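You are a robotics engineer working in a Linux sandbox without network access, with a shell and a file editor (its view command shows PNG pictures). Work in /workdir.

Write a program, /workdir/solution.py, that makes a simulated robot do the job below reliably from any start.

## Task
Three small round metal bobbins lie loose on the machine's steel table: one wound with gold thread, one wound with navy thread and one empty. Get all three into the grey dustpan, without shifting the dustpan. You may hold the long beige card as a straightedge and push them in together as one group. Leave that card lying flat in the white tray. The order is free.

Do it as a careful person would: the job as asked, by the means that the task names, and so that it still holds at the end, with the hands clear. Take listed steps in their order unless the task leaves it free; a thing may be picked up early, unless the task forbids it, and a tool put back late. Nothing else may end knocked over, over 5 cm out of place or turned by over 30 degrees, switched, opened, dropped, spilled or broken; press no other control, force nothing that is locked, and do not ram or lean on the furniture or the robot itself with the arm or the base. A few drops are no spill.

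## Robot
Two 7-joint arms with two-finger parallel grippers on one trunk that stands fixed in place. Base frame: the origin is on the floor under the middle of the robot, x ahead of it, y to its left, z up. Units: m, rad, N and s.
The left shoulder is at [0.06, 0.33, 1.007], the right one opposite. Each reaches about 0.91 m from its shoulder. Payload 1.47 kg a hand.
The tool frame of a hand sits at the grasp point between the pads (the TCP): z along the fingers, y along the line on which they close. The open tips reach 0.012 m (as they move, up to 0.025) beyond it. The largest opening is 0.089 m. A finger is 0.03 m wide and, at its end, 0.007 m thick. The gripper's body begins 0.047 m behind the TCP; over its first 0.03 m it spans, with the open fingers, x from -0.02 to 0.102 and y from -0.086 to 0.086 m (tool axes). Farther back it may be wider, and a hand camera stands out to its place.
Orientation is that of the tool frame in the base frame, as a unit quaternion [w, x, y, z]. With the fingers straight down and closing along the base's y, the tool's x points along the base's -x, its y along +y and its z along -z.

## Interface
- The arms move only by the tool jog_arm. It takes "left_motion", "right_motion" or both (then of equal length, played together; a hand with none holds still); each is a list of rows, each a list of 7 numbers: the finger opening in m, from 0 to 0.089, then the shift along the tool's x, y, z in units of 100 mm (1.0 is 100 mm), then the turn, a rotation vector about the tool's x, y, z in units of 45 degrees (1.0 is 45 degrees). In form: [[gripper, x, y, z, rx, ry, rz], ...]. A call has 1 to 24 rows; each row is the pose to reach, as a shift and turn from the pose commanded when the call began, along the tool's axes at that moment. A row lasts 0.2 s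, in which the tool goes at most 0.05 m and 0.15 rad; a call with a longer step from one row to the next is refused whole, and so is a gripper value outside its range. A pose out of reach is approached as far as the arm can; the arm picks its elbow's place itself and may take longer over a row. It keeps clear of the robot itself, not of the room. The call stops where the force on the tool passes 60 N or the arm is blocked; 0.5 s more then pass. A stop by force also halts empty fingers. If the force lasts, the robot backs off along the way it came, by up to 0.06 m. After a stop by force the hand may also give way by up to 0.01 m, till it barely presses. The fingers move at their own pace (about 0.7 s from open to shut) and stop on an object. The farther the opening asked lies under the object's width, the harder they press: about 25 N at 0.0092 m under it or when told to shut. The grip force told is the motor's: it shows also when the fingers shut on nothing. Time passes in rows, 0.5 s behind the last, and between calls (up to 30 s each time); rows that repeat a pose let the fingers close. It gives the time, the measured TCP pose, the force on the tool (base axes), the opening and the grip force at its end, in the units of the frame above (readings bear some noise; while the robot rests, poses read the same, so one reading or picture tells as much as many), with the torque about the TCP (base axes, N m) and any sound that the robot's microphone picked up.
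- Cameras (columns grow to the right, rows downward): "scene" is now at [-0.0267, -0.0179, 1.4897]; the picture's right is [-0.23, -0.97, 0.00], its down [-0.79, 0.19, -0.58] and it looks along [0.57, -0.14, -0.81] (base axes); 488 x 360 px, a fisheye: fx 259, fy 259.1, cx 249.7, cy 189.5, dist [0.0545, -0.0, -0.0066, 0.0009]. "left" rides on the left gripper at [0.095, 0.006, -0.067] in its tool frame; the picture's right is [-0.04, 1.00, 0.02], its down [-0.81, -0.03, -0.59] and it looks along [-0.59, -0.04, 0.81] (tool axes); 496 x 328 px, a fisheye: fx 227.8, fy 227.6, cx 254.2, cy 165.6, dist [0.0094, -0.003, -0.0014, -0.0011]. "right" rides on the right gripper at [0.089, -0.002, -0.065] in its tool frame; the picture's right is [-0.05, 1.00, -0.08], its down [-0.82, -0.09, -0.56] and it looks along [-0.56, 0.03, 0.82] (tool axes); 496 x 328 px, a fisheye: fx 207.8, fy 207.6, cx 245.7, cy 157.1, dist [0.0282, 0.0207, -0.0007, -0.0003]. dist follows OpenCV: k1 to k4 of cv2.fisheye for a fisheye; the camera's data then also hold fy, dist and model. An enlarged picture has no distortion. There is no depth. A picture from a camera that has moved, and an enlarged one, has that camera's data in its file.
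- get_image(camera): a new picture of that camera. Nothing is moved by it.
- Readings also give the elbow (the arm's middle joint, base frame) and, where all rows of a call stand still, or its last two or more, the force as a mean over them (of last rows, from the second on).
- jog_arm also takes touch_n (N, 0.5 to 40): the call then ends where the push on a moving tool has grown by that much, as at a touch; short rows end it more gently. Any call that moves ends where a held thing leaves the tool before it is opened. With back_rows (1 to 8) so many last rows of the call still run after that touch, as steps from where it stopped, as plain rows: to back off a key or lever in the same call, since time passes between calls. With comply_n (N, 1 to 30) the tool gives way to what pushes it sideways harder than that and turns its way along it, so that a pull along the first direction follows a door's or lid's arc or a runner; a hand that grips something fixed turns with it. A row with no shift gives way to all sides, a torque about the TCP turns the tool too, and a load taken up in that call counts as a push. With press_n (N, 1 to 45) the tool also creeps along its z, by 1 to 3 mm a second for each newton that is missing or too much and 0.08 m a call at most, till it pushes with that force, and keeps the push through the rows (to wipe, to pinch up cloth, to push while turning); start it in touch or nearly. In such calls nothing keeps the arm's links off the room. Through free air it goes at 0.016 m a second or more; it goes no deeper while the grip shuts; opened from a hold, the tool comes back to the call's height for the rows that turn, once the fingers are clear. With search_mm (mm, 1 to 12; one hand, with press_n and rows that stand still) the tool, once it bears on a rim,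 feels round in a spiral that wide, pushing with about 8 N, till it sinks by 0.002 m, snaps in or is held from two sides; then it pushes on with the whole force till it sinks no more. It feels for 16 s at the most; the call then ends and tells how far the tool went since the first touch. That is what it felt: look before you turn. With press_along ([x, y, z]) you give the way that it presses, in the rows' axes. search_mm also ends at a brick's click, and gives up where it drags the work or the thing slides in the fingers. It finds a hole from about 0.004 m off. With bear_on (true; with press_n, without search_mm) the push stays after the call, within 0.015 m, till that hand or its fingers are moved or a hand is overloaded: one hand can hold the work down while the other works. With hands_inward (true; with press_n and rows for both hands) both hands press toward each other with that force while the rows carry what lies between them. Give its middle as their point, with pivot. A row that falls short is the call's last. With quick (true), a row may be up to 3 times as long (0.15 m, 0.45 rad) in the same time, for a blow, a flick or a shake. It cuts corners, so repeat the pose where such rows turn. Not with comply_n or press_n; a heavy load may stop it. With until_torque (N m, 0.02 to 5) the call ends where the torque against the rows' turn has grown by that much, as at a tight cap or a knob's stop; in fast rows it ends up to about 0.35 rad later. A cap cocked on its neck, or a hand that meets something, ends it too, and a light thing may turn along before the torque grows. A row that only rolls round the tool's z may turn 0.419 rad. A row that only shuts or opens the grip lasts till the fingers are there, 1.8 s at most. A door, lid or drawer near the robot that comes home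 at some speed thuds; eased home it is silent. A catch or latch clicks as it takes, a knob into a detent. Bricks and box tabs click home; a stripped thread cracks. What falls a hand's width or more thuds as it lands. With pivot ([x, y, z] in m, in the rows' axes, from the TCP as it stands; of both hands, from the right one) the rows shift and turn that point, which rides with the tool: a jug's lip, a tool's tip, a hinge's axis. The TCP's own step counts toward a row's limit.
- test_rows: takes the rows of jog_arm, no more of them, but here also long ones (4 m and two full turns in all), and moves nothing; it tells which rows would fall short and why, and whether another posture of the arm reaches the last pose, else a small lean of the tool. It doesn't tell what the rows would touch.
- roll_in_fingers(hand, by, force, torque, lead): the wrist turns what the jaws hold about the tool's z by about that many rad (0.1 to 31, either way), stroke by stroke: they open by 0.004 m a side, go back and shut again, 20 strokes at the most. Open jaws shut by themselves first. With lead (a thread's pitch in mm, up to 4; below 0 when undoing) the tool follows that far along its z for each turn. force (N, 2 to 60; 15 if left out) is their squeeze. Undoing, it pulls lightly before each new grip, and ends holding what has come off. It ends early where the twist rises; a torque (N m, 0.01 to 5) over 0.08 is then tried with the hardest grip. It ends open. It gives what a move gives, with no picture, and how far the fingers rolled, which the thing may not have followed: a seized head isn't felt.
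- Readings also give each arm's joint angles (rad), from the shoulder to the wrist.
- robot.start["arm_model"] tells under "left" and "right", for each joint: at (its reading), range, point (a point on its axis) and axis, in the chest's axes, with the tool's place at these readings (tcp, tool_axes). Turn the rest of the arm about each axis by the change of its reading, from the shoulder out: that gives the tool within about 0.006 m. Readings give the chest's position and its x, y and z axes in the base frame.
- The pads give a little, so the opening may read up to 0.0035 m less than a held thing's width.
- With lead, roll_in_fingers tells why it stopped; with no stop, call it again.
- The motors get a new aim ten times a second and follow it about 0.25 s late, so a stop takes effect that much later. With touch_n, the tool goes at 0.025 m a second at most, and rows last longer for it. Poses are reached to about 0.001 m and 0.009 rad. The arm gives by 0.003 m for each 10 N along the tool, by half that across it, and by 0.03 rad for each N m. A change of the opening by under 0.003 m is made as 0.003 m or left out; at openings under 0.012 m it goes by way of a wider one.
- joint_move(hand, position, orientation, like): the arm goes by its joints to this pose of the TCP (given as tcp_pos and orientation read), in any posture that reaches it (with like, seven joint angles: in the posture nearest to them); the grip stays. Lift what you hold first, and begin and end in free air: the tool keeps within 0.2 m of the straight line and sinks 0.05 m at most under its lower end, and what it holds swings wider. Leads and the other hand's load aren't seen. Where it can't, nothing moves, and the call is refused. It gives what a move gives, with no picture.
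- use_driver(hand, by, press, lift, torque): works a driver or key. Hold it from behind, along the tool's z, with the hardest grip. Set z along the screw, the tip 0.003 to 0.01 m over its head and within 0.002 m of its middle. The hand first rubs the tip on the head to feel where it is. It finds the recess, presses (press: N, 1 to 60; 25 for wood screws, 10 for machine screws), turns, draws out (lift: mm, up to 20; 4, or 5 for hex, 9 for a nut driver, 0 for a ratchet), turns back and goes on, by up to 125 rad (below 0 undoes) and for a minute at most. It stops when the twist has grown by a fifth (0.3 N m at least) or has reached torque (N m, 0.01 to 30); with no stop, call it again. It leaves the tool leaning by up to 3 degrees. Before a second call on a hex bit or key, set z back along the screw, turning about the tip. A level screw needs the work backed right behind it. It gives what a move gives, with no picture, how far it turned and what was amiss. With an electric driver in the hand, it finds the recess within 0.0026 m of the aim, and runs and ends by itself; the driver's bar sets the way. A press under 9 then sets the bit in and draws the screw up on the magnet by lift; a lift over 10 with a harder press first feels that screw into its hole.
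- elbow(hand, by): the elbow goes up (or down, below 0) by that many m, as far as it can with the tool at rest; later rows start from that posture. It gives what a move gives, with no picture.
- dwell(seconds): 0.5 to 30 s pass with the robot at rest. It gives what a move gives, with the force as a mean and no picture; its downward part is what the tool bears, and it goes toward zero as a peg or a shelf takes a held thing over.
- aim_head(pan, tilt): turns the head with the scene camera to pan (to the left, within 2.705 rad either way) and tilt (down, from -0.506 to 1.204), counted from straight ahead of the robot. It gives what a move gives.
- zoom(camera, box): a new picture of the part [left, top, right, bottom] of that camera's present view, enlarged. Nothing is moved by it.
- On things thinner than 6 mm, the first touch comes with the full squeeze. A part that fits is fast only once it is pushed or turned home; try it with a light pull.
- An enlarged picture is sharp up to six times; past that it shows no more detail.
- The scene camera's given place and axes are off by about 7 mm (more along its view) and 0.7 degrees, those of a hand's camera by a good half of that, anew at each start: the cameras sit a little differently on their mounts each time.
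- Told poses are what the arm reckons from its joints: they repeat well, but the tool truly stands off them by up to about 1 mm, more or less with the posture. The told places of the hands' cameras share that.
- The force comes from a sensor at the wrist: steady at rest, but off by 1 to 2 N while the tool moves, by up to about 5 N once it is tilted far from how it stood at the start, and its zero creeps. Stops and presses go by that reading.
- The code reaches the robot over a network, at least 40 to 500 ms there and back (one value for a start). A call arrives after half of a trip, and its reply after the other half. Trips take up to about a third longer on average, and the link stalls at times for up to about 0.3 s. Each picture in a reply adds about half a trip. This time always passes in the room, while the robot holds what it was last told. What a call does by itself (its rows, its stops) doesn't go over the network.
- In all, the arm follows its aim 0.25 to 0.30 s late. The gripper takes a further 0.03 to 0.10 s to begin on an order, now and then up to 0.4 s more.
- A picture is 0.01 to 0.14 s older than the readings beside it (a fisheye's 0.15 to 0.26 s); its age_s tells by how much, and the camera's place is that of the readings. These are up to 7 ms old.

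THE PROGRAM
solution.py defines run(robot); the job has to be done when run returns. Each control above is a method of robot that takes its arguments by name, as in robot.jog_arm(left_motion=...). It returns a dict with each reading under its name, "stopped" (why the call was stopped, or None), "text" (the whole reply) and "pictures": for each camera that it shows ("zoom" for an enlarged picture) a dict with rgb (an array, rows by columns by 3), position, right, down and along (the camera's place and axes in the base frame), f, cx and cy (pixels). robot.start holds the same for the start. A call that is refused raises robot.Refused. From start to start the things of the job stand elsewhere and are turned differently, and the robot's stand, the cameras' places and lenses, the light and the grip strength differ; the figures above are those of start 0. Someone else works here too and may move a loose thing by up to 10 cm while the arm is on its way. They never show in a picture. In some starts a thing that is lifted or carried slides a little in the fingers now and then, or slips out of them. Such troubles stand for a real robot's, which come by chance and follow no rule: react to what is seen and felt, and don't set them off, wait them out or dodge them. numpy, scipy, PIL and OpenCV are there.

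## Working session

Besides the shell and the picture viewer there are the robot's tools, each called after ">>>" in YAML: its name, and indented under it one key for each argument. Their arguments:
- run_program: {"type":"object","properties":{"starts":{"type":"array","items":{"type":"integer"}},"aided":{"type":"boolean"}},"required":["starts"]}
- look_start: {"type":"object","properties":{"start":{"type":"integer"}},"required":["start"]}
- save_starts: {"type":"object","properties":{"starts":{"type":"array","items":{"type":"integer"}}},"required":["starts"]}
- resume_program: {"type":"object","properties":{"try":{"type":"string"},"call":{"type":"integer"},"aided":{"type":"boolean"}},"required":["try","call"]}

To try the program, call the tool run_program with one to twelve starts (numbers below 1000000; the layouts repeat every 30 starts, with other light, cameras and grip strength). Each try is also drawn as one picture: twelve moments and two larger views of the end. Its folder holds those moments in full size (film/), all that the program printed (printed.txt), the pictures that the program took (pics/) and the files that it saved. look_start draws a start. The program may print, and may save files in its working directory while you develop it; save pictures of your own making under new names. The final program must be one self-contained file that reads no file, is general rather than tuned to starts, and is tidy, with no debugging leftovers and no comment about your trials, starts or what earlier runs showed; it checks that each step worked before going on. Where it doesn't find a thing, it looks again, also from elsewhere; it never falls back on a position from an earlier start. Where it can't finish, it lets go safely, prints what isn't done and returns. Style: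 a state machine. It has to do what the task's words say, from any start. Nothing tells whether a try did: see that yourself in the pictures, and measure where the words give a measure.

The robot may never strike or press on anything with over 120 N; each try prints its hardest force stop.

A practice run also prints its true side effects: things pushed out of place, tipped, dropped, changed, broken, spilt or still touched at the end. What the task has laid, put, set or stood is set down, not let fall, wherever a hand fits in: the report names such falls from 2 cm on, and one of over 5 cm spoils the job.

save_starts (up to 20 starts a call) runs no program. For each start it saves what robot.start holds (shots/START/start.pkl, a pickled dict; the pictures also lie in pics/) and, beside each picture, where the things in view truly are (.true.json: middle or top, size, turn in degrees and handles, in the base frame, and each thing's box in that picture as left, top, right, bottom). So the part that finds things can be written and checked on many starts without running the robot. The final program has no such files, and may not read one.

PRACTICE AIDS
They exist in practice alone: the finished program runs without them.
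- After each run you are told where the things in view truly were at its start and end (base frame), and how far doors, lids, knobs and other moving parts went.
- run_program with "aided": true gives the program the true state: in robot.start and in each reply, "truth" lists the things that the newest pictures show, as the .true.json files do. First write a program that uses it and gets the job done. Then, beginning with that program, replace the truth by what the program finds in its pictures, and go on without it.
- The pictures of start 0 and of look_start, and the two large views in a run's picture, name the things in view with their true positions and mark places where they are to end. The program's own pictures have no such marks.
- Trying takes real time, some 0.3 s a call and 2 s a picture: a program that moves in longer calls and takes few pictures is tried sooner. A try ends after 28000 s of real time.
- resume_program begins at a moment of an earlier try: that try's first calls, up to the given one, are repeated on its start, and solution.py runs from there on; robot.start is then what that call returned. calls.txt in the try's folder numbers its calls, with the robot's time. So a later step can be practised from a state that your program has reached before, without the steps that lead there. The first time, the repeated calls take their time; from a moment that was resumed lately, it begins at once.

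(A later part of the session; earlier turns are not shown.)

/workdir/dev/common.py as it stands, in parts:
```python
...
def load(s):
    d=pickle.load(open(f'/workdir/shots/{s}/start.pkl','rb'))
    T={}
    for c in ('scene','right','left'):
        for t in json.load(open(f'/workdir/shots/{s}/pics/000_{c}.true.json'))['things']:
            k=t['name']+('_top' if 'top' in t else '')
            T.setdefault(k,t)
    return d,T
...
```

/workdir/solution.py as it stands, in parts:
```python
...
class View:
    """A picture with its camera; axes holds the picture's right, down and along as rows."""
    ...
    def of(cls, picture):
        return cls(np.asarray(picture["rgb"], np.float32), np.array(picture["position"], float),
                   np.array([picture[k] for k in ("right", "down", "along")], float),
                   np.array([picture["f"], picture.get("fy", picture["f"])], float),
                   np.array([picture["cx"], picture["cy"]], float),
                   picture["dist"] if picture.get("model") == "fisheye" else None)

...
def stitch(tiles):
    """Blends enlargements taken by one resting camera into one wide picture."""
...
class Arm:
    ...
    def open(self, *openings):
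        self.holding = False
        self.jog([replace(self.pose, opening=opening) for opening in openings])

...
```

```bash
cd /workdir && sed -n 1,420p solution.py
```

```text
"""Gets three bobbins into the dustpan and lays the long card flat in the white tray.

The head camera surveys the table before and after each step, a finger feels its height and its front edge, and
the hand cameras measure each thing just before it is touched. The bobbins are set into the dustpan one by one.
The card is too thin to be pinched off the table, so it is steered part way over the edge, taken by its faces
and let down in the tray. A step that doesn't work out leads back to the survey.
"""
from contextlib import suppress
from dataclasses import dataclass, replace
from enum import Enum, auto
from itertools import product

import cv2
import numpy as np
from scipy import ndimage
from scipy.optimize import minimize
from scipy.spatial.transform import Rotation

UP = np.array([0.0, 0.0, 1.0])


# ---------------------------------------------------------------- geometry

def rot_y(angle):
    c, s = np.cos(angle), np.sin(angle)
    return np.array([[c, 0, s], [0, 1, 0], [-s, 0, c]])


def rot_z(angle):
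    c, s = np.cos(angle), np.sin(angle)
    return np.array([[c, -s, 0], [s, c, 0], [0, 0, 1]])


def wrap(angle, period=2 * np.pi):
    return (angle + period / 2) % period - period / 2


def heading(vector):
    return float(np.arctan2(vector[1], vector[0]))


def distance(a, b):
    return np.linalg.norm(np.asarray(a)[..., :2] - np.asarray(b)[..., :2], axis=-1)


def at_height(xy, z):
    xy = np.asarray(xy, float)[..., :2]
    return np.concatenate([xy, np.broadcast_to(z, xy.shape[:-1])[..., None]], -1)


def circle(count):
    angles = np.arange(count) * 2 * np.pi / count
    return np.stack([np.cos(angles), np.sin(angles)], -1)


def grid(xs, ys):
    return np.stack(np.meshgrid(xs, ys, indexing="ij"), -1)


UNIT_OUTLINE = circle(64) / np.abs(circle(64)).max(-1, keepdims=True) / 2


@dataclass
class Thing:
    """A frame on the table, with a footprint of the given size round its origin."""
    xy: np.ndarray
    yaw: float = 0.0
    size: tuple = (0.0, 0.0)

    def world(self, local):
        return np.asarray(local, float)[..., :2] @ rot_z(self.yaw)[:2, :2].T + self.xy

    def local(self, world):
        return (np.asarray(world, float)[..., :2] - self.xy) @ rot_z(self.yaw)[:2, :2]

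    def gap(self, world):
        """Distance from the footprint, negative inside it."""
        beyond = np.abs(self.local(world)) - np.asarray(self.size) / 2
        return np.linalg.norm(np.maximum(beyond, 0), axis=-1) + np.minimum(beyond.max(-1), 0)

    def part(self, local, size, yaw=0.0):
        return Thing(self.world(local), self.yaw + yaw, size)

    def ahead(self):
        return rot_z(self.yaw)[:2, 0]

    def outline(self):
        return self.world(UNIT_OUTLINE * self.size)


# ---------------------------------------------------------------- pictures

@dataclass
class View:
    """A picture with its camera; axes holds the picture's right, down and along as rows."""
    rgb: np.ndarray
    position: np.ndarray
    axes: np.ndarray
    focal: np.ndarray
    centre: np.ndarray
    fisheye: np.ndarray = None

    @classmethod
    def of(cls, picture):
        return cls(np.asarray(picture["rgb"], np.float32), np.array(picture["position"], float),
                   np.array([picture[k] for k in ("right", "down", "along")], float),
                   np.array([picture["f"], picture.get("fy", picture["f"])], float),
                   np.array([picture["cx"], picture["cy"]], float),
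                   picture["dist"] if picture.get("model") == "fisheye" else None)

    def pixels(self, points):
        cam = (np.asarray(points) - self.position) @ self.axes.T
        if self.fisheye is None:
            scale = 1 / np.maximum(cam[..., 2:], 1e-4)
        else:
            radius = np.maximum(np.linalg.norm(cam[..., :2], axis=-1, keepdims=True), 1e-9)
            angle = np.minimum(np.arctan2(radius, cam[..., 2:]), 1.5)
            scale = angle * np.polyval([*self.fisheye[::-1], 1], angle ** 2) / radius
        return cam[..., :2] * scale * self.focal + self.centre

    def points(self, uv, z):
        """Where the rays through pixels of an undistorted picture meet the level z."""
        rays = at_height((np.asarray(uv, float) - self.centre) / self.focal, 1.0) @ self.axes
        return self.position + rays * (z - self.position[2]) / np.minimum(rays[..., 2:], -1e-3)

    def shows(self, points, border=2):
        uv = self.pixels(points)
        return ((uv >= border) & (uv <= np.array(self.rgb.shape[1::-1]) - 1 - border)).all(-1)

    def sample(self, image, points):
        """Values of an image of this view at an array (rows, columns, 3) of points."""
        uv = self.pixels(points).astype(np.float32)
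        return cv2.remap(image, uv, None, cv2.INTER_LINEAR, borderMode=cv2.BORDER_REPLICATE)

    def tone(self, blur=0.0):
        """Logarithmic brightness, so that contrasts don't depend on the exposure."""
        grey = self.rgb.mean(-1)
        return np.log((cv2.GaussianBlur(grey, (0, 0), blur) if blur else grey) + 12)

    def sloped(self, origin, gradient):
        """The view with heights counted from a slope through the origin, so that this slope counts as level."""
        return replace(self, position=self.position - (self.position[:2] - origin) @ gradient * UP,
                       axes=self.axes @ (np.eye(3) + np.outer(UP, at_height(gradient, 0.0))))

    def box_round(self, points):
        uv = np.clip(self.pixels(points), 0, self.rgb.shape[1::-1])
        return [int(v) for v in (*uv.min(0), *uv.max(0))]


def stitch(tiles):
    """Blends enlargements taken by one resting camera into one wide picture."""
    focal, half = 950.0, np.array([1000, 280])
    rays = (grid(np.arange(2 * half[1]), np.arange(2 * half[0]))[..., ::-1] - half) / focal
    total = np.zeros((*rays.shape[:2], 3), np.float32)
    weights = np.full((*rays.shape[:2], 1), 1e-6, np.float32)
    for tile in tiles:
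        uv = (rays * tile.focal + tile.centre).astype(np.float32)
        rgb = cv2.remap(tile.rgb, uv, None, cv2.INTER_CUBIC, borderMode=cv2.BORDER_REPLICATE)
        inset = np.minimum(uv, np.array(tile.rgb.shape[1::-1], np.float32) - 1 - uv).min(-1, keepdims=True)
        weight = np.where(inset > 1, inset, 1 / (2 - np.minimum(inset, 1)))
        total += weight * rgb
        weights += weight
    return View(np.maximum(total / weights, 0), tiles[0].position, tiles[0].axes, np.array([focal, focal]), half)


# ---------------------------------------------------------------- finding things

BOBBIN_RADIUS, BOBBIN_HEIGHT = 0.0127, 0.011
CARD_THICKNESS = 0.003
CARD_CELL = 0.0015          # of the grid on which the card is looked for
TRAY_SIZE, TRAY_HEIGHT, TRAY_FLOOR, TRAY_WALL = np.array([0.211, 0.249]), 0.038, 0.0035, 0.0058
PAN_SIZE, PAN_HEIGHT, PAN_FLOOR = (0.216, 0.245), 0.05, 0.005


class Wireframe:
    """Points on a thing's edges, each with the direction in which the picture should get darker."""

    def __init__(self, edges):
        """edges: (start, end, kind). A "step" is darker to the right of start -> end, a "line" to either side.
        "outer" and "inner" are the top edges of a light wall; where its face shows, the face's foot counts."""
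        share = np.linspace(0.04, 0.96, 16)[:, None]
        self.edges = [(np.array(a, float), np.array(b, float), kind) for a, b, kind in edges]
        self.points = np.vstack([a + share * (b - a) for a, b, _ in self.edges])
        normals = np.repeat([np.cross(b - a, UP) for a, b, _ in self.edges], len(share), 0)
        self.normals = normals / np.linalg.norm(normals, axis=1, keepdims=True)
        self.kinds = np.repeat([kind for _, _, kind in self.edges], len(share))

    def match(self, view, image, table, poses, reach):
        """How well, up to 1, the image shows the edges for each pose (x, y, yaw, x scale, y scale)."""
        x, y, yaw, sx, sy = np.atleast_2d(poses).T[..., None]

        def turned(a, b):
            return np.stack([a * np.cos(yaw) - b * np.sin(yaw), a * np.sin(yaw) + b * np.cos(yaw)], -1)

        xy = np.stack([x, y], -1) + turned(sx * self.points[:, 0], sy * self.points[:, 1])
        normals = turned(*self.normals.T[:2])
        outside = ((view.position[:2] - xy) * normals).sum(-1) > 0
        foot, crease = (self.kinds == "outer") & outside, (self.kinds == "inner") & ~outside
        z = table + np.select([foot, crease], [0, TRAY_FLOOR], self.points[:, 2])
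        normals *= (reach + 0.003 * crease)[..., None]
        left, middle, right = (view.sample(image, at_height(xy + side * normals, z)) for side in (-1, 0, 1))
        step = np.select([crease, self.kinds == "inner", self.kinds == "line"],
                         [4 * (np.minimum(left, right) - middle), 2 * (right - left), np.abs(left - right)],
                         left - right)
        return (step / (np.abs(step) + 0.12)).mean(-1)

    def guesses(self, view, table, lines, anchors):
        """Poses that lay one of the anchor edges along one of the picture's straight lines."""
        poses = []
        for start, end, _ in (self.edges[k] for k in anchors):
            length = distance(start, end)
            for a, b in view.points(lines, table + start[2])[..., :2]:
                spare = length - distance(a, b)
                if not -0.03 < spare < length - 0.07 or not 0.25 < a[0] < 0.95:
                    continue
                for way in ((b - a) / distance(a, b), (a - b) / distance(a, b)):
                    yaw = heading(way) - heading(end - start)
                    origin = (a + b) / 2 - (rot_z(yaw) @ (start + end) / 2)[:2]
                    slides = np.arange(-abs(spare) / 2 - 0.005, abs(spare) / 2 + 0.006, 0.005)
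                    poses += [[*(origin + slide * way), yaw, 1, 1] for slide in slides]
        return np.array(poses[:30000]).reshape(-1, 5)

    def scan(self, view, image, table, pose, span, scales):
        """The best of the poses that are shifted by up to span from the given one and have one of the scales."""
        shifts = grid(*[np.arange(-span, span + 1e-6, 0.003)] * 2).reshape(-1, 2)
        poses = np.vstack([np.c_[pose[:2] + shifts, np.tile([pose[2], k, k], (len(shifts), 1))] for k in scales])
        return poses[np.argmax(self.match(view, image, table, poses, 0.003))]

    def refine(self, view, image, table, pose, scalings=(), reaches=(0.003, 0.002, 0.0012)):
        """The best pose near the given one, and its match; scalings are the ways its size may change."""
        moves = np.vstack([np.diag([1, 1, 8, 0, 0])[:3], *[[0, 0, 0, *s] for s in scalings]])
        pose = np.array(pose, float)
        for reach in reaches:
            fit = minimize(lambda k: -self.match(view, image, table, pose + k @ moves * reach, reach)[0],
                           np.zeros(len(moves)), method="Nelder-Mead",
                           options={"initial_simplex": np.eye(len(moves) + 1, len(moves)), "xatol": 0.08,
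                                    "fatol": 1e-3, "maxfev": 250})
            pose = pose + fit.x @ moves * reach
        return pose, -fit.fun


def rectangle(size, z, kind):
    corners = at_height(np.array([[1, -1], [1, 1], [-1, 1], [-1, -1]]) * np.asarray(size) / 2, z)
    return [(corners[k], corners[(k + 1) % 4], kind) for k in range(4)]


CARD_FRAME = Wireframe(rectangle((1, 1), CARD_THICKNESS / 2, "step"))
TRAY_INSIDE = rectangle(TRAY_SIZE - 2 * TRAY_WALL, TRAY_HEIGHT, "inner")
TRAY_SHAPE = Wireframe(rectangle(TRAY_SIZE, TRAY_HEIGHT, "outer"))
TRAY_FROM_AFAR = Wireframe(rectangle(TRAY_SIZE, TRAY_HEIGHT, "step") + TRAY_SHAPE.edges + TRAY_INSIDE)
TRAY_FROM_ABOVE = Wireframe(rectangle(TRAY_SIZE, TRAY_HEIGHT, "line") + TRAY_INSIDE)
PAN_FRAME = Wireframe([
    ((0.066, -0.115, 0.005), (0.066, 0.115, 0.005), "step"),      # the floor meets the dark lip
    ((0.108, 0.118, 0.0), (0.108, -0.118, 0.0), "step"),          # the lip meets the table
    ((-0.105, 0.12, 0.048), (-0.105, -0.12, 0.048), "line"),     # back wall
    ((-0.055, 0.122, 0.048), (0.098, 0.122, 0.007), "line"),     # side walls
    ((-0.055, -0.122, 0.048), (0.098, -0.122, 0.007), "line")])


def straight_lines(tone):
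    found = cv2.createLineSegmentDetector().detect(np.clip((tone - 3.0) * 95, 0, 255).astype(np.uint8))[0]
    lines = np.zeros((0, 2, 2)) if found is None else found.reshape(-1, 2, 2)
    return lines[distance(lines[:, 0], lines[:, 1]) > 40]


def patch(view, image, thing, xs, ys, z):
    return view.sample(image, at_height(thing.world(grid(np.linspace(*xs, 25), np.linspace(*ys, 25))), z))


def search(view, tone, table, frame, anchors, fit):
    """The best (thing, score) that fit(pose) makes of the frame's likeliest poses in the whole view."""
    poses = frame.guesses(view, table, straight_lines(tone), anchors)
    results = [(None, 0.0)]
    if len(poses):
        poses = poses[np.argsort(-frame.match(view, tone, table, poses, 0.005))]
    while len(poses) and len(results) < 8:
        results.append(fit(poses[0]))
        poses = poses[(distance(poses, poses[0]) > 0.015) | (np.abs(wrap(poses[:, 2] - poses[0, 2], np.pi)) > 0.3)]
    return max(results, key=lambda result: result[1])


def find_pan(view, table):
    """The dustpan, its x toward the mouth, or None: an even dark lip, an even light floor, a hole in the handle."""
    tone = view.tone(0.8)

    def fit(pose):
        pose = PAN_FRAME.scan(view, tone, table, pose, 0.012, [0.96, 0.98, 1, 1.02, 1.04])
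        pose, match = PAN_FRAME.refine(view, tone, table, pose, [(6, 6)])
        pan = Thing(pose[:2], wrap(pose[2]), PAN_SIZE)
        floor = patch(view, tone, pan, (-0.04, 0.055), (-0.08, 0.08), table + PAN_FLOOR)
        lip = patch(view, tone, pan, (0.073, 0.1), (-0.1, 0.1), table + 0.003)
        handle = patch(view, tone, pan, np.array([-0.241, -0.201]) * pose[3], (-0.02, 0.02), table + 0.06)
        around = np.min([np.roll(handle, np.rint(4 * way).astype(int), (0, 1)) for way in circle(8)], 0)
        contrast, hole = np.percentile(floor, 25) - np.percentile(lip, 85), (around - handle)[4:-4, 4:-4].max()
        flaws = max(contrast - 1.0, 0.0) + max(lip.std() - 0.1, 0.0)
        return pan, match + min(contrast, 0.3) + min(0.6 * hole, 0.35) - flaws

    pan, score = search(view, tone, table, PAN_FRAME, [0], fit)
    return pan if score > 0.9 else None


def tray_fits(view, tone, table, rough, frame):
    """The frame's best pose and match near a rough place of the tray, lengthwise and crosswise."""
    for yaw in (rough.yaw, rough.yaw + np.pi / 2):
        pose = frame.scan(view, tone, table, np.array([*rough.xy, yaw]), 0.045, np.arange(0.92, 1.09, 0.02))
        pose, match = frame.refine(view, tone, table, pose, [(6, 0), (0, 6)])
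        yield pose, match - abs(pose[3] - pose[4])


def tray_at(pose):
    return Thing(pose[:2], wrap(pose[2], np.pi), TRAY_SIZE * pose[3:])


def find_tray(view, table):
    """The tray, its y along its length, or None: a light box with darker ground all round it."""
    tone = view.tone(0.8)

    def contrast(pose):
        return np.mean([TRAY_SHAPE.match(view, tone, table, pose, reach) for reach in (0.01, 0.016, 0.022, 0.028)])

    def fit(pose):
        pose, match = TRAY_FROM_AFAR.refine(view, tone, table, pose, [(6, 6)])
        return tray_at(pose), match + contrast(pose)

    rough = search(view, tone, table, TRAY_FROM_AFAR, [0, 1], fit)[0]
    if rough is None:
        return None
    fits = [(pose, match + contrast(pose)) for pose, match in tray_fits(view, tone, table, rough, TRAY_FROM_AFAR)]
    pose, score = max(fits, key=lambda result: result[1])
    return tray_at(pose) if score > 0.75 else None


def find_tray_from_above(view, table, rough):
    """The tray as a view into it shows it near its rough place, or None."""
    pose, match = max(tray_fits(view, view.tone(0.8), table, rough, TRAY_FROM_ABOVE), key=lambda result: result[1])
    return tray_at(pose) if match > 0.48 else None


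def find_edge(view, table):
    """The table's front edge as a frame on it whose x points inward: the farthest of the long lines there."""
    xs, ys = np.arange(0.28, 0.64, 0.001), np.arange(-0.6, 0.35, 0.008)
    tone, slopes = view.tone(0.7), np.arange(-0.3, 0.3, 0.0025)
    image = view.sample(tone, at_height(grid(np.arange(0.08, 0.84, 0.001), ys), table))
    step = np.roll(image, -2, 0) - np.roll(image, 2, 0)
    step = step / (np.abs(step) + 0.06)
    rows = np.rint((xs[None, :, None] - 0.08 - slopes[:, None, None] * ys) / 0.001).astype(int)
    support = step[rows, np.arange(len(ys))].mean(-1)
    best = np.argmax((support ** 2).sum(1))
    support = support[best]
    strongest = np.argmax(np.abs(support))
    strong = support > max(0.35, 0.55 * support.max())
    peaks = np.flatnonzero(strong & (support == ndimage.maximum_filter1d(support, 9)))
    peaks = peaks[np.abs(peaks - strongest) < 60]
    return Thing(np.array([xs[peaks.max()], 0.0]), float(np.arctan(slopes[best]))) if len(peaks) else None


def find_card(view, z, region):
    """The card lying on the level z within the region, its y along its length, or None."""
    places = region.world(grid(*[np.arange(-s / 2, s / 2, CARD_CELL) for s in region.size]))
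    points = at_height(places, z + CARD_THICKNESS / 2)
    shown = view.shows(points)
    if not shown.any():
        return None
    logs = np.log(cv2.GaussianBlur(view.rgb, (0, 0), 0.8) + 12)
    colours = np.dstack([logs[..., 0] - logs[..., 1], logs[..., 1] - logs[..., 2], 0.15 * logs.mean(-1)])
    seen = view.sample(colours, points)
    colours -= np.median(seen[shown & (seen[..., 2] >= np.percentile(seen[shown][:, 2], 30))], 0)
    tint = view.sample(colours, points)
    lit = tint[..., :2] + np.minimum(tint[..., 2:], 0.02) * [0.45, 1.15]    # shade makes all things look warmer
    overexposed = view.sample(view.rgb, points)[..., 0] > 245                # its red then says nothing
    beige = np.clip(np.minimum(2 * lit[..., 0] + overexposed, lit[..., 1]), 0, 0.25) * shown
    beige = cv2.blur(cv2.medianBlur(np.uint8(1000 * beige), 21) / 1000, (27, 27), borderType=cv2.BORDER_CONSTANT)
    seed = np.unravel_index(np.argmax(beige), beige.shape)
    own = np.median(tint[distance(places, places[seed]) < 0.02], 0)
    return outline_card(view, likeness(colours, own), points, seed) if beige[seed] > 0.025 else None


def likeness(colours, own):
    """How much each pixel looks like the card, from 0 to 1, whether it is in the shade or printed on."""
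    contrast, shade = np.linalg.norm(own[:2]), np.float32([*own[:2], -0.06])
    shaded = np.clip((colours - own)[..., :2] @ shade[:2] / contrast ** 2, 0, 1.5)[..., None] * shade
    plain = 1 - np.minimum(np.linalg.norm(colours - own - shaded, axis=-1) / contrast, 1)
    return cv2.morphologyEx(plain, cv2.MORPH_CLOSE, np.ones((5, 5)))


def outline_card(view, alike, points, seed):
    """The card that the patch of like colour round points[seed] makes, or None if its shape isn't a card's."""
    image, z = view.sample(alike, points) * view.shows(points), points[seed][2] - CARD_THICKNESS / 2
    disc, fits = cv2.getStructuringElement(cv2.MORPH_ELLIPSE, (17, 17)), [(0.0, None)]
    for least in (0.6, 0.5, 0.4, 0.3, 0.2):       # the card's tint varies along it with the light
        mask = ndimage.binary_fill_holes(ndimage.binary_closing(image > least))
        labels = ndimage.label(cv2.morphologyEx(mask.astype(np.uint8), cv2.MORPH_OPEN, disc))[0]
        if not labels[seed]:
            continue
        inside = points[labels == labels[seed]][:, :2]
        middle, (a, b), degrees = cv2.minAreaRect((inside * 1000).astype(np.float32))
        pose = [*np.array(middle) / 1000, np.radians(degrees + 90 * (a > b)), min(a, b) / 1000, max(a, b) / 1000]
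        pose, match = CARD_FRAME.refine(view, 0.15 * alike, z, pose, [(1, 0), (0, 1)], (0.002, 0.001))
        filled = len(inside) * CARD_CELL ** 2 / (pose[3] * pose[4])
        if 0.043 < pose[3] < 0.1 and 0.12 < pose[4] < 0.28 and 0.7 < filled < 1.1:
            card = Thing(pose[:2], wrap(pose[2], np.pi), pose[3:])
            fits.append((match + min(filled, 0.9) + 0.05 * bool(whole(card)), card))
    return max(fits, key=lambda fit: fit[0])[1]


def whole(card):
    """The card if it shows in its full shape, as it does when it lies flat and nothing hides it; else None."""
    return card if card and 0.052 < card.size[0] < 0.08 and 0.162 < card.size[1] < 0.238 else None


def card_in_place(view, z, card):
    """Whether the colour changes sharply along the card's sides and an end, as it does if the card hasn't moved."""
    rings = at_height([replace(card, size=card.size + margin).outline() for margin in np.arange(-4, 5) * 0.003], z)
    colours = view.sample(np.log(cv2.GaussianBlur(view.rgb, (0, 0), 1.2) + 12), rings)
    plain = (np.linalg.norm(colours[2:] - colours[:-2], axis=-1).max(0) < 0.08) & view.shows(rings).all(0)
    sides, ends = np.roll(plain, len(plain) // 8).reshape(2, 2, -1).mean(-1).T
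    return max(sides.max(), ends.min()) < 0.5


def find_leaning_card(views, table, tray, size, region):
```

>>> run_program:
  starts: [172,173,174,175,176,177,178,179,180,181,182,183]

```text
start 172: the program ran to its end; ended at 282 s after 151 calls; force stops 0; side effects: none; picture: runs/039_start172/film.png
truly, at the start (base frame, m): full gold bobbin middle [0.637, 0.058, 0.917], turned 105.0 degrees; dustpan top [0.563, -0.274, 0.917], turned 86.0 degrees; empty bobbin middle [0.625, -0.002, 0.917], turned 11.0 degrees; full navy bobbin middle [0.453, 0.002, 0.917], turned 120.0 degrees; fly pattern middle [0.561, 0.031, 0.913], turned 0.0 degrees; issue tray top [0.569, 0.336, 0.915], turned -2.0 degrees; dustpan middle [0.56, -0.312, 0.943], turned 86.0 degrees; issue tray middle [0.569, 0.336, 0.931], turned -2.0 degrees
truly, at the end (base frame, m): full gold bobbin middle [0.564, -0.288, 0.921], turned 66.0 degrees; dustpan top [0.563, -0.274, 0.917], turned 86.0 degrees; empty bobbin middle [0.62, -0.289, 0.921], turned 12.0 degrees; full navy bobbin middle [0.515, -0.282, 0.921], turned 119.0 degrees; fly pattern middle [0.609, 0.337, 0.916], turned -3.0 degrees; issue tray top [0.569, 0.336, 0.915], turned -2.0 degrees
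truly, parts that move: second pocket setter folder slides from 0 (shut) to 100 (open) mm: -0 at the start, -0 to -0 on the way, -0 at the end; second pocket setter start button slides from 0 (shut) to 5 (open) mm: -0 at the start, -0 to -0 on the way, -0 at the end
Done: the three bobbins are in the dustpan and the card lies flat in the tray.

start 173: the program ran to its end; ended at 312 s after 155 calls; force stops 0; side effects: none; picture: runs/039_start173/film.png
truly, at the start (base frame, m): full gold bobbin middle [0.63, 0.207, 0.916], turned -33.0 degrees; dustpan top [0.616, -0.208, 0.916], turned 89.0 degrees; empty bobbin middle [0.674, -0.008, 0.916], turned -179.0 degrees; full navy bobbin middle [0.718, 0.058, 0.916], turned 102.0 degrees; fly pattern middle [0.529, 0.099, 0.912], turned 47.0 degrees; issue tray top [0.547, 0.361, 0.914], turned 2.0 degrees; issue tray middle [0.547, 0.361, 0.93], turned 2.0 degrees
truly, at the end (base frame, m): full gold bobbin middle [0.61, -0.218, 0.92], turned -25.0 degrees; dustpan top [0.616, -0.208, 0.916], turned 89.0 degrees; full navy bobbin middle [0.556, -0.213, 0.92], turned 104.0 degrees; fly pattern middle [0.585, 0.362, 0.915], turned -1.0 degrees; issue tray top [0.547, 0.361, 0.914], turned 2.0 degrees
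truly, parts that move: second pocket setter folder slides from 0 (shut) to 100 (open) mm: -0 at the start, -0 to -0 on the way, -0 at the end; second pocket setter start button slides from 0 (shut) to 5 (open) mm: -0 at the start, -0 to -0 on the way, -0 at the end
Done: the three bobbins are in the dustpan and the card lies flat in the tray.

start 174: the program ran to its end; ended at 274 s after 149 calls; force stops 0; side effects: none; picture: runs/039_start174/film.png
truly, at the start (base frame, m): full gold bobbin middle [0.562, -0.19, 0.917], turned -18.0 degrees; dustpan top [0.566, -0.402, 0.917], turned 85.0 degrees; empty bobbin middle [0.637, -0.181, 0.917], turned -119.0 degrees; full navy bobbin middle [0.457, -0.171, 0.917], turned -155.0 degrees; fly pattern middle [0.504, -0.039, 0.913], turned -55.0 degrees; issue tray top [0.551, 0.195, 0.915], turned -90.0 degrees; issue tray middle [0.551, 0.195, 0.931], turned -90.0 degrees; dustpan middle [0.563, -0.439, 0.943], turned 85.0 degrees
truly, at the end (base frame, m): full gold bobbin middle [0.62, -0.414, 0.921], turned 62.0 degrees; dustpan top [0.566, -0.402, 0.917], turned 85.0 degrees; empty bobbin middle [0.511, -0.406, 0.921], turned -159.0 degrees; full navy bobbin middle [0.567, -0.411, 0.921], turned -155.0 degrees; fly pattern middle [0.554, 0.231, 0.916], turned 92.0 degrees; issue tray top [0.551, 0.195, 0.915], turned -90.0 degrees; dustpan middle [0.563, -0.439, 0.943], turned 85.0 degrees
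truly, parts that move: second pocket setter folder slides from 0 (shut) to 100 (open) mm: -0 at the start, -0 to -0 on the way, -0 at the end; second pocket setter start button slides from 0 (shut) to 5 (open) mm: -0 at the start, -0 to -0 on the way, -0 at the end; second pocket setter emergency stop slides from 0 (shut) to 13 (open) mm: 0 at the start, 0 to 0 on the way, 0 at the end
Done: the three bobbins are in the dustpan and the card lies flat in the tray.

start 175: the program ran to its end; ended at 306 s after 156 calls; force stops 0; side effects: none; picture: runs/039_start175/film.png
truly, at the start (base frame, m): full gold bobbin middle [0.702, -0.011, 0.925], turned 130.0 degrees; dustpan top [0.594, -0.262, 0.924], turned 85.0 degrees; empty bobbin middle [0.557, -0.003, 0.925], turned 26.0 degrees; full navy bobbin middle [0.475, -0.051, 0.925], turned -16.0 degrees; fly pattern middle [0.541, 0.138, 0.921], turned 92.0 degrees; issue tray top [0.507, 0.335, 0.922], turned 7.0 degrees; issue tray middle [0.507, 0.335, 0.938], turned 7.0 degrees; dustpan middle [0.591, -0.299, 0.951], turned 85.0 degrees
truly, at the end (base frame, m): full gold bobbin middle [0.59, -0.272, 0.928], turned 90.0 degrees; dustpan top [0.594, -0.262, 0.924], turned 85.0 degrees; empty bobbin middle [0.539, -0.266, 0.928], turned 26.0 degrees; full navy bobbin middle [0.652, -0.274, 0.928], turned -17.0 degrees; fly pattern middle [0.545, 0.341, 0.924], turned 3.0 degrees; issue tray top [0.507, 0.335, 0.922], turned 7.0 degrees; issue tray middle [0.507, 0.335, 0.938], turned 7.0 degrees
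truly, parts that move: second pocket setter folder slides from 0 (shut) to 100 (open) mm: -0 at the start, -0 to -0 on the way, -0 at the end; second pocket setter start button slides from 0 (shut) to 5 (open) mm: -0 at the start, -0 to -0 on the way, -0 at the end; second pocket setter emergency stop slides from 0 (shut) to 13 (open) mm: 0 at the start, 0 to 0 on the way, 0 at the end
Done: the three bobbins are in the dustpan and the card lies flat in the tray.

start 176: the program ran to its end; ended at 275 s after 140 calls; force stops 0; side effects: none; picture: runs/039_start176/film.png
truly, at the start (base frame, m): full gold bobbin middle [0.63, 0.133, 0.931], turned 156.0 degrees; dustpan top [0.612, -0.288, 0.93], turned 91.0 degrees; empty bobbin middle [0.523, -0.035, 0.931], turned 136.0 degrees; full navy bobbin middle [0.667, 0.093, 0.931], turned -15.0 degrees; fly pattern middle [0.554, 0.092, 0.927], turned -179.0 degrees; issue tray top [0.532, 0.346, 0.929], turned 13.0 degrees; issue tray middle [0.532, 0.346, 0.945], turned 13.0 degrees
truly, at the end (base frame, m): full gold bobbin middle [0.606, -0.29, 0.934], turned 110.0 degrees; dustpan top [0.612, -0.288, 0.93], turned 91.0 degrees; empty bobbin middle [0.663, -0.292, 0.934], turned 133.0 degrees; full navy bobbin middle [0.549, -0.29, 0.935], turned -17.0 degrees; fly pattern middle [0.566, 0.352, 0.93], turned -172.0 degrees; issue tray top [0.532, 0.346, 0.929], turned 13.0 degrees; issue tray middle [0.532, 0.346, 0.945], turned 13.0 degrees
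truly, parts that move: second pocket setter folder slides from 0 (shut) to 100 (open) mm: -0 at the start, -0 to -0 on the way, -0 at the end; second pocket setter start button slides from 0 (shut) to 5 (open) mm: -0 at the start, -0 to -0 on the way, -0 at the end; second pocket setter emergency stop slides from 0 (shut) to 13 (open) mm: 0 at the start, 0 to 0 on the way, 0 at the end
Done: the three bobbins are in the dustpan and the card lies flat in the tray.

start 177: the program ran to its end; ended at 285 s after 152 calls; force stops 0; side effects: none; picture: runs/039_start177/film.png
truly, at the start (base frame, m): full gold bobbin middle [0.71, -0.148, 0.934], turned -28.0 degrees; dustpan top [0.561, -0.311, 0.934], turned 105.0 degrees; empty bobbin middle [0.789, -0.111, 0.934], turned -60.0 degrees; full navy bobbin middle [0.7, -0.078, 0.934], turned -136.0 degrees; fly pattern middle [0.61, 0.047, 0.93], turned -120.0 degrees; issue tray top [0.606, 0.306, 0.932], turned -10.0 degrees; dustpan middle [0.571, -0.348, 0.961], turned 105.0 degrees
truly, at the end (base frame, m): full gold bobbin middle [0.615, -0.302, 0.938], turned -67.0 degrees; dustpan top [0.562, -0.311, 0.934], turned 105.0 degrees; empty bobbin middle [0.561, -0.315, 0.938], turned -99.0 degrees; full navy bobbin middle [0.511, -0.333, 0.938], turned -174.0 degrees; fly pattern middle [0.644, 0.297, 0.934], turned 167.0 degrees; issue tray top [0.606, 0.306, 0.932], turned -10.0 degrees
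truly, parts that move: second pocket setter folder slides from 0 (shut) to 100 (open) mm: -0 at the start, -0 to -0 on the way, -0 at the end
Done: the three bobbins are in the dustpan and the card lies flat in the tray.

start 178: the program ran to its end; ended at 313 s after 158 calls; force stops 0; side effects: none; picture: runs/039_start178/film.png
truly, at the start (base frame, m): full gold bobbin middle [0.561, -0.061, 0.921], turned 122.0 degrees; dustpan top [0.535, -0.427, 0.92], turned 91.0 degrees; empty bobbin middle [0.655, -0.24, 0.921], turned -31.0 degrees; full navy bobbin middle [0.522, -0.199, 0.921], turned 74.0 degrees; fly pattern middle [0.566, -0.152, 0.917], turned -92.0 degrees; issue tray top [0.527, 0.217, 0.919], turned -8.0 degrees; dustpan middle [0.536, -0.465, 0.947], turned 91.0 degrees; issue tray middle [0.527, 0.217, 0.935], turned -8.0 degrees
truly, at the end (base frame, m): full gold bobbin middle [0.532, -0.438, 0.924], turned 121.0 degrees; dustpan top [0.536, -0.427, 0.92], turned 91.0 degrees; empty bobbin middle [0.584, -0.436, 0.924], turned -73.0 degrees; full navy bobbin middle [0.479, -0.438, 0.924], turned 74.0 degrees; fly pattern middle [0.566, 0.211, 0.92], turned -4.0 degrees; issue tray top [0.527, 0.217, 0.919], turned -8.0 degrees; dustpan middle [0.536, -0.465, 0.947], turned 91.0 degrees
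truly, parts that move: second pocket setter folder slides from 0 (shut) to 100 (open) mm: -0 at the start, -0 to -0 on the way, -0 at the end; second pocket setter start button slides from 0 (shut) to 5 (open) mm: -0 at the start, -0 to -0 on the way, -0 at the end; second pocket setter emergency stop slides from 0 (shut) to 13 (open) mm: 0 at the start, 0 to 0 on the way, 0 at the end; second pocket setter cupboard door turns from 0 (shut) to 100 (open) degrees: 0 at the start, 0 to 0 on the way, 0 at the end
Done: the three bobbins are in the dustpan and the card lies flat in the tray.

start 179: the program ran to its end; ended at 309 s after 157 calls; force stops 0; side effects: none; picture: runs/039_start179/film.png
truly, at the start (base frame, m): full gold bobbin middle [0.571, 0.087, 0.927], turned 127.0 degrees; dustpan top [0.543, -0.289, 0.927], turned 95.0 degrees; empty bobbin middle [0.459, -0.087, 0.927], turned -165.0 degrees; full navy bobbin middle [0.635, -0.021, 0.927], turned -68.0 degrees; fly pattern middle [0.475, 0.015, 0.923], turned -148.0 degrees; issue tray top [0.499, 0.325, 0.925], turned 2.0 degrees; issue tray middle [0.499, 0.325, 0.941], turned 2.0 degrees; dustpan middle [0.546, -0.327, 0.954], turned 95.0 degrees
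truly, at the end (base frame, m): full gold bobbin middle [0.544, -0.306, 0.931], turned 84.0 degrees; dustpan top [0.544, -0.289, 0.927], turned 95.0 degrees; empty bobbin middle [0.603, -0.296, 0.931], turned -85.0 degrees; full navy bobbin middle [0.487, -0.306, 0.931], turned -109.0 degrees; fly pattern middle [0.538, 0.325, 0.927], turned -174.0 degrees; issue tray top [0.499, 0.325, 0.925], turned 2.0 degrees; issue tray middle [0.499, 0.325, 0.941], turned 2.0 degrees
truly, parts that move: second pocket setter folder slides from 0 (shut) to 100 (open) mm: -0 at the start, -0 to -0 on the way, -0 at the end; second pocket setter start button slides from 0 (shut) to 5 (open) mm: -0 at the start, -0 to -0 on the way, -0 at the end; second pocket setter emergency stop slides from 0 (shut) to 13 (open) mm: 0 at the start, 0 to 0 on the way, 0 at the end
Done: the three bobbins are in the dustpan and the card lies flat in the tray.

start 180: the program ran to its end; ended at 275 s after 151 calls; force stops 0; side effects: none; picture: runs/039_start180/film.png
truly, at the start (base frame, m): full gold bobbin middle [0.704, -0.082, 0.927], turned 27.0 degrees; dustpan top [0.571, -0.294, 0.927], turned 88.0 degrees; empty bobbin middle [0.546, -0.088, 0.927], turned 70.0 degrees; full navy bobbin middle [0.612, -0.101, 0.927], turned 129.0 degrees; fly pattern middle [0.483, 0.026, 0.923], turned 2.0 degrees; issue tray top [0.492, 0.264, 0.925], turned -14.0 degrees; issue tray middle [0.492, 0.264, 0.942], turned -14.0 degrees; dustpan middle [0.57, -0.331, 0.954], turned 88.0 degrees
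truly, at the end (base frame, m): full gold bobbin middle [0.567, -0.302, 0.931], turned -13.0 degrees; dustpan top [0.572, -0.294, 0.927], turned 88.0 degrees; empty bobbin middle [0.518, -0.3, 0.931], turned 63.0 degrees; full navy bobbin middle [0.626, -0.305, 0.931], turned 89.0 degrees; fly pattern middle [0.529, 0.254, 0.927], turned -10.0 degrees; issue tray top [0.492, 0.264, 0.925], turned -14.0 degrees
truly, parts that move: second pocket setter folder slides from 0 (shut) to 100 (open) mm: -0 at the start, -0 to -0 on the way, -0 at the end; second pocket setter start button slides from 0 (shut) to 5 (open) mm: -0 at the start, -0 to -0 on the way, -0 at the end; second pocket setter emergency stop slides from 0 (shut) to 13 (open) mm: 0 at the start, 0 to 0 on the way, 0 at the end
LAY_CARD: stopped in row 11 (left hand): the held thing left the tool; the commanded pose is now the measured one
Done: the three bobbins are in the dustpan and the card lies flat in the tray.

start 181: the program ran to its end; ended at 270 s after 151 calls; force stops 0; side effects: none; picture: runs/039_start181/film.png
truly, at the start (base frame, m): full gold bobbin middle [0.628, 0.013, 0.932], turned 51.0 degrees; dustpan top [0.52, -0.251, 0.931], turned 99.0 degrees; empty bobbin middle [0.499, 0.116, 0.932], turned 123.0 degrees; full navy bobbin middle [0.497, -0.006, 0.932], turned 159.0 degrees; fly pattern middle [0.442, 0.107, 0.928], turned 1.0 degrees; issue tray top [0.488, 0.38, 0.929], turned -1.0 degrees; issue tray middle [0.488, 0.38, 0.945], turned -1.0 degrees; dustpan middle [0.526, -0.289, 0.958], turned 99.0 degrees
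truly, at the end (base frame, m): full gold bobbin middle [0.467, -0.265, 0.935], turned 19.0 degrees; dustpan top [0.52, -0.251, 0.931], turned 99.0 degrees; empty bobbin middle [0.522, -0.257, 0.935], turned 82.0 degrees; full navy bobbin middle [0.575, -0.249, 0.935], turned 159.0 degrees; fly pattern middle [0.522, 0.383, 0.931], turned -3.0 degrees; issue tray top [0.488, 0.38, 0.929], turned -1.0 degrees; issue tray middle [0.488, 0.38, 0.945], turned -1.0 degrees
truly, parts that move: second pocket setter folder slides from 0 (shut) to 100 (open) mm: -0 at the start, -0 to -0 on the way, -0 at the end; second pocket setter start button slides from 0 (shut) to 5 (open) mm: -0 at the start, -0 to -0 on the way, -0 at the end
Done: the three bobbins are in the dustpan and the card lies flat in the tray.

start 182: the program ran to its end; ended at 263 s after 155 calls; force stops 0; side effects: none; picture: runs/039_start182/film.png
truly, at the start (base frame, m): full gold bobbin middle [0.466, -0.06, 0.93], turned -174.0 degrees; dustpan top [0.515, -0.25, 0.929], turned 105.0 degrees; empty bobbin middle [0.528, 0.017, 0.93], turned -148.0 degrees; full navy bobbin middle [0.521, -0.077, 0.93], turned -18.0 degrees; fly pattern middle [0.457, 0.065, 0.926], turned 2.0 degrees; issue tray top [0.499, 0.309, 0.928], turned 4.0 degrees; dustpan middle [0.525, -0.286, 0.956], turned 105.0 degrees; issue tray middle [0.499, 0.309, 0.944], turned 4.0 degrees
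truly, at the end (base frame, m): full gold bobbin middle [0.463, -0.268, 0.933], turned -174.0 degrees; dustpan top [0.515, -0.25, 0.929], turned 105.0 degrees; empty bobbin middle [0.517, -0.253, 0.933], turned 166.0 degrees; full navy bobbin middle [0.57, -0.238, 0.933], turned -18.0 degrees; fly pattern middle [0.539, 0.312, 0.929], turned 3.0 degrees; issue tray top [0.499, 0.309, 0.928], turned 4.0 degrees
truly, parts that move: second pocket setter folder slides from 0 (shut) to 100 (open) mm: -0 at the start, -0 to -0 on the way, -0 at the end
Done: the three bobbins are in the dustpan and the card lies flat in the tray.

start 183: the program ran to its end; ended at 297 s after 161 calls; force stops 0; side effects: none; picture: runs/039_start183/film.png
truly, at the start (base frame, m): full gold bobbin middle [0.618, 0.006, 0.935], turned 165.0 degrees; dustpan top [0.544, -0.338, 0.934], turned 81.0 degrees; empty bobbin middle [0.641, -0.097, 0.935], turned -90.0 degrees; full navy bobbin middle [0.536, -0.161, 0.935], turned 105.0 degrees; fly pattern middle [0.469, -0.066, 0.931], turned -1.0 degrees; issue tray top [0.587, 0.176, 0.933], turned 5.0 degrees; issue tray middle [0.587, 0.176, 0.949], turned 5.0 degrees; dustpan middle [0.538, -0.375, 0.961], turned 81.0 degrees
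truly, at the end (base frame, m): full gold bobbin middle [0.541, -0.335, 0.939], turned 166.0 degrees; dustpan top [0.544, -0.338, 0.934], turned 81.0 degrees; empty bobbin middle [0.489, -0.329, 0.939], turned -130.0 degrees; full navy bobbin middle [0.595, -0.35, 0.939], turned 26.0 degrees; fly pattern middle [0.598, 0.179, 0.934], turned 5.0 degrees; issue tray top [0.587, 0.176, 0.933], turned 5.0 degrees
truly, parts that move: second pocket setter folder slides from 0 (shut) to 100 (open) mm: -0 at the start, -0 to -0 on the way, -0 at the end; second pocket setter start button slides from 0 (shut) to 5 (open) mm: -0 at the start, -0 to -0 on the way, -0 at the end
Done: the three bobbins are in the dustpan and the card lies flat in the tray.
```

View /workdir/runs/039_start173/film.png

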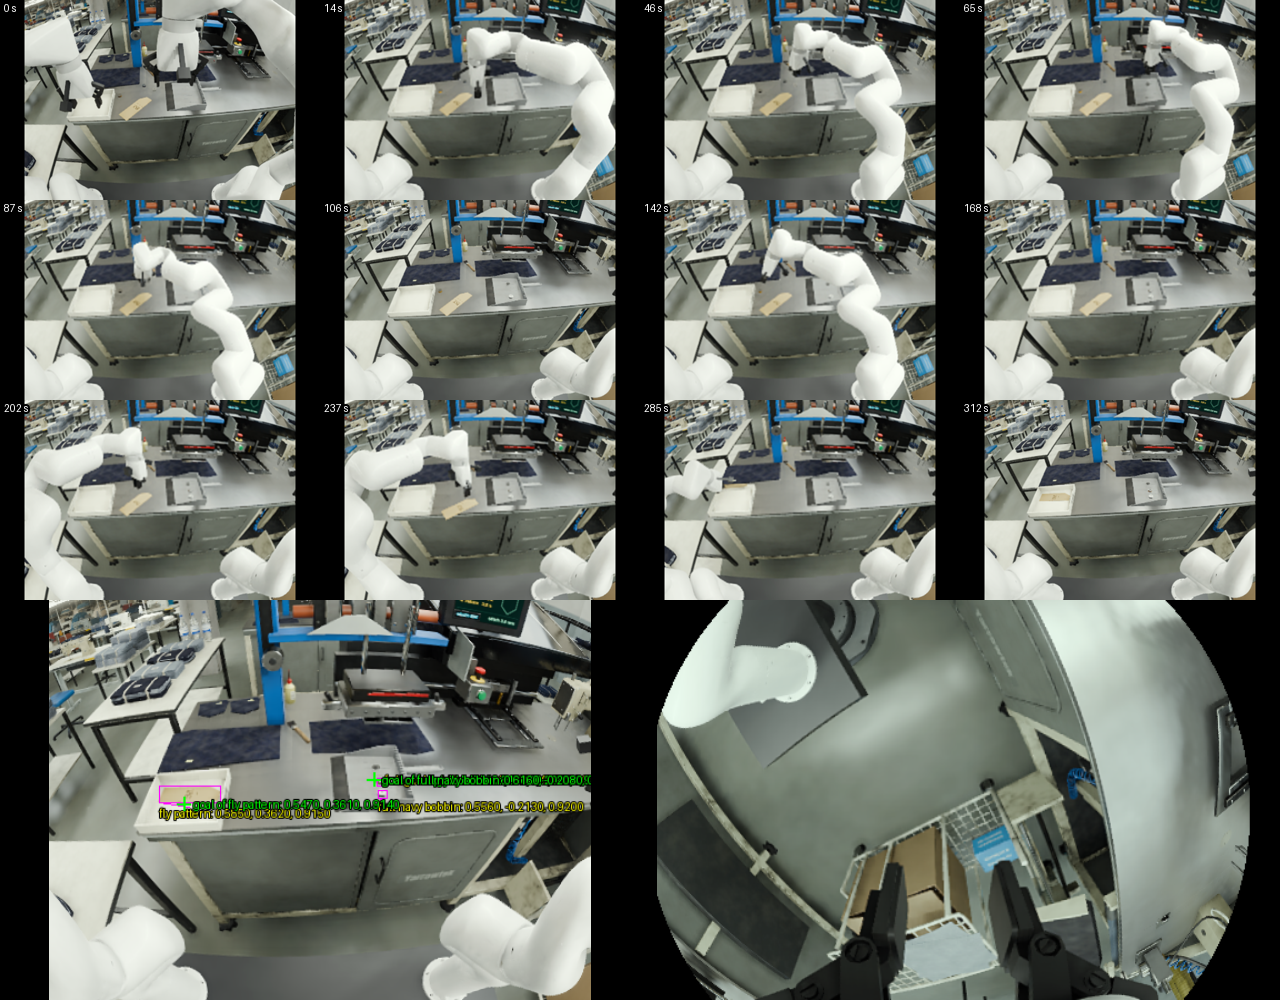

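View /workdir/runs/039_start180/film.png

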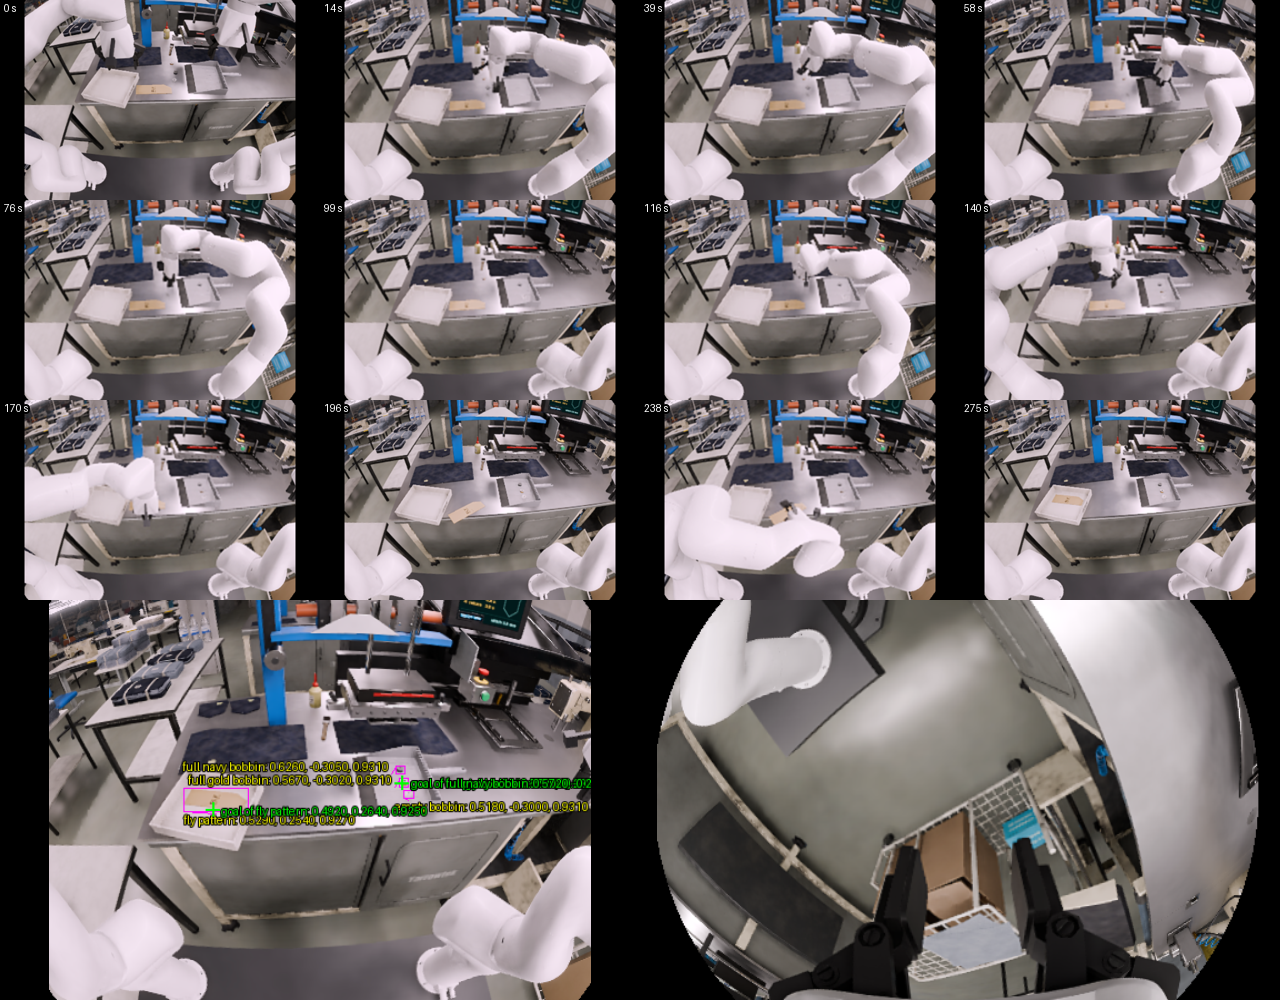

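```bash
cd /workdir; ls runs/039_start173/pics | grep png | tail -14; ls runs/039_start173/film; echo; ls runs/039_start180/pics | grep png | tail -14; tail -30 runs/039_start180/calls.txt | cut -c1-200; cat dev/m.py
```

```text
143_zoom.png
152_scene.png
153_zoom.png
154_zoom.png
155_zoom.png
156_zoom.png
158_zoom.png
160_zoom.png
178_scene.png
179_zoom.png
180_zoom.png
181_zoom.png
182_zoom.png
184_zoom.png
00_0s.png
01_14s.png
02_46s.png
03_65s.png
04_87s.png
05_106s.png
06_142s.png
07_168s.png
08_202s.png
09_237s.png
10_285s.png
11_312s.png

140_zoom.png
149_scene.png
150_zoom.png
151_zoom.png
152_zoom.png
153_zoom.png
155_zoom.png
157_zoom.png
173_scene.png
174_zoom.png
175_zoom.png
176_zoom.png
177_zoom.png
179_zoom.png
122 224.9 s get_image
123 225.2 s zoom
124 225.5 s zoom
125 225.8 s zoom
126 226.2 s zoom
127 232.1 s joint_move
128 232.2 s zoom
129 234.2 s joint_move
130 234.4 s zoom
131 237.7 s joint_move
132 239.8 s jog_arm
133 242.5 s jog_arm
134 244.2 s jog_arm
135 245.5 s jog_arm
136 251.0 s jog_arm
137 252.9 s jog_arm
138 255.5 s jog_arm
139 257.0 s jog_arm
140 258.3 s jog_arm
141 259.2 s jog_arm
142 262.4 s joint_move
143 263.6 s aim_head
144 263.8 s get_image
145 264.1 s zoom
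146 264.4 s zoom
147 264.7 s zoom
148 265.0 s zoom
149 270.8 s joint_move
150 270.9 s zoom
151 274.8 s joint_move
import sys,glob; from common import *
ims=[]
for a in sys.argv[3:]:
    r,ns=a.split(':')
    for n in ns.split(','):
        ims.append(cv2.imread(glob.glob(f'/workdir/runs/{r}/pics/{int(n):03d}_*.png')[0])[...,::-1])
mont(ims,int(sys.argv[1]),'/workdir/dev/a.png',float(sys.argv[2]))
```

```bash
cd /workdir/dev; export OMP_NUM_THREADS=1; cat > endv.py <<'E'
import sys,glob,json,os,cv2,numpy as np
sys.path.insert(0,'/workdir')
import solution as S
rows=[]
for r in sys.argv[1:]:
    fs=sorted(glob.glob(f'/workdir/runs/{r}/pics/*.png'))
    k=max(i for i,f in enumerate(fs[:-4]) if f.endswith('scene.png') and all(g.endswith('zoom.png') for g in fs[i+1:i+5]))
    tiles=[]
    for f in fs[k+1:k+5]:
        d=json.load(open(f[:-4]+'.json')); d['rgb']=cv2.imread(f)[...,::-1]
        tiles.append(S.View.of(d))
    im=np.clip(S.stitch(tiles).rgb,0,255).astype(np.uint8)[...,::-1].copy()
    im=cv2.resize(im[60:520,150:1850],None,fx=0.56,fy=0.56,interpolation=cv2.INTER_AREA)
    cv2.putText(im,r,(5,18),0,0.6,(0,0,255),2); rows.append(im)
if len(rows)%2: rows.append(rows[0]*0)
cv2.imwrite('a.png',np.vstack([np.hstack(rows[i:i+2]) for i in range(0,len(rows),2)]))
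E
python3 endv.py $(for s in $(seq 172 183); do echo 039_start$s; done); rm -rf /workdir/__pycache__
```

```text
(no output)
```

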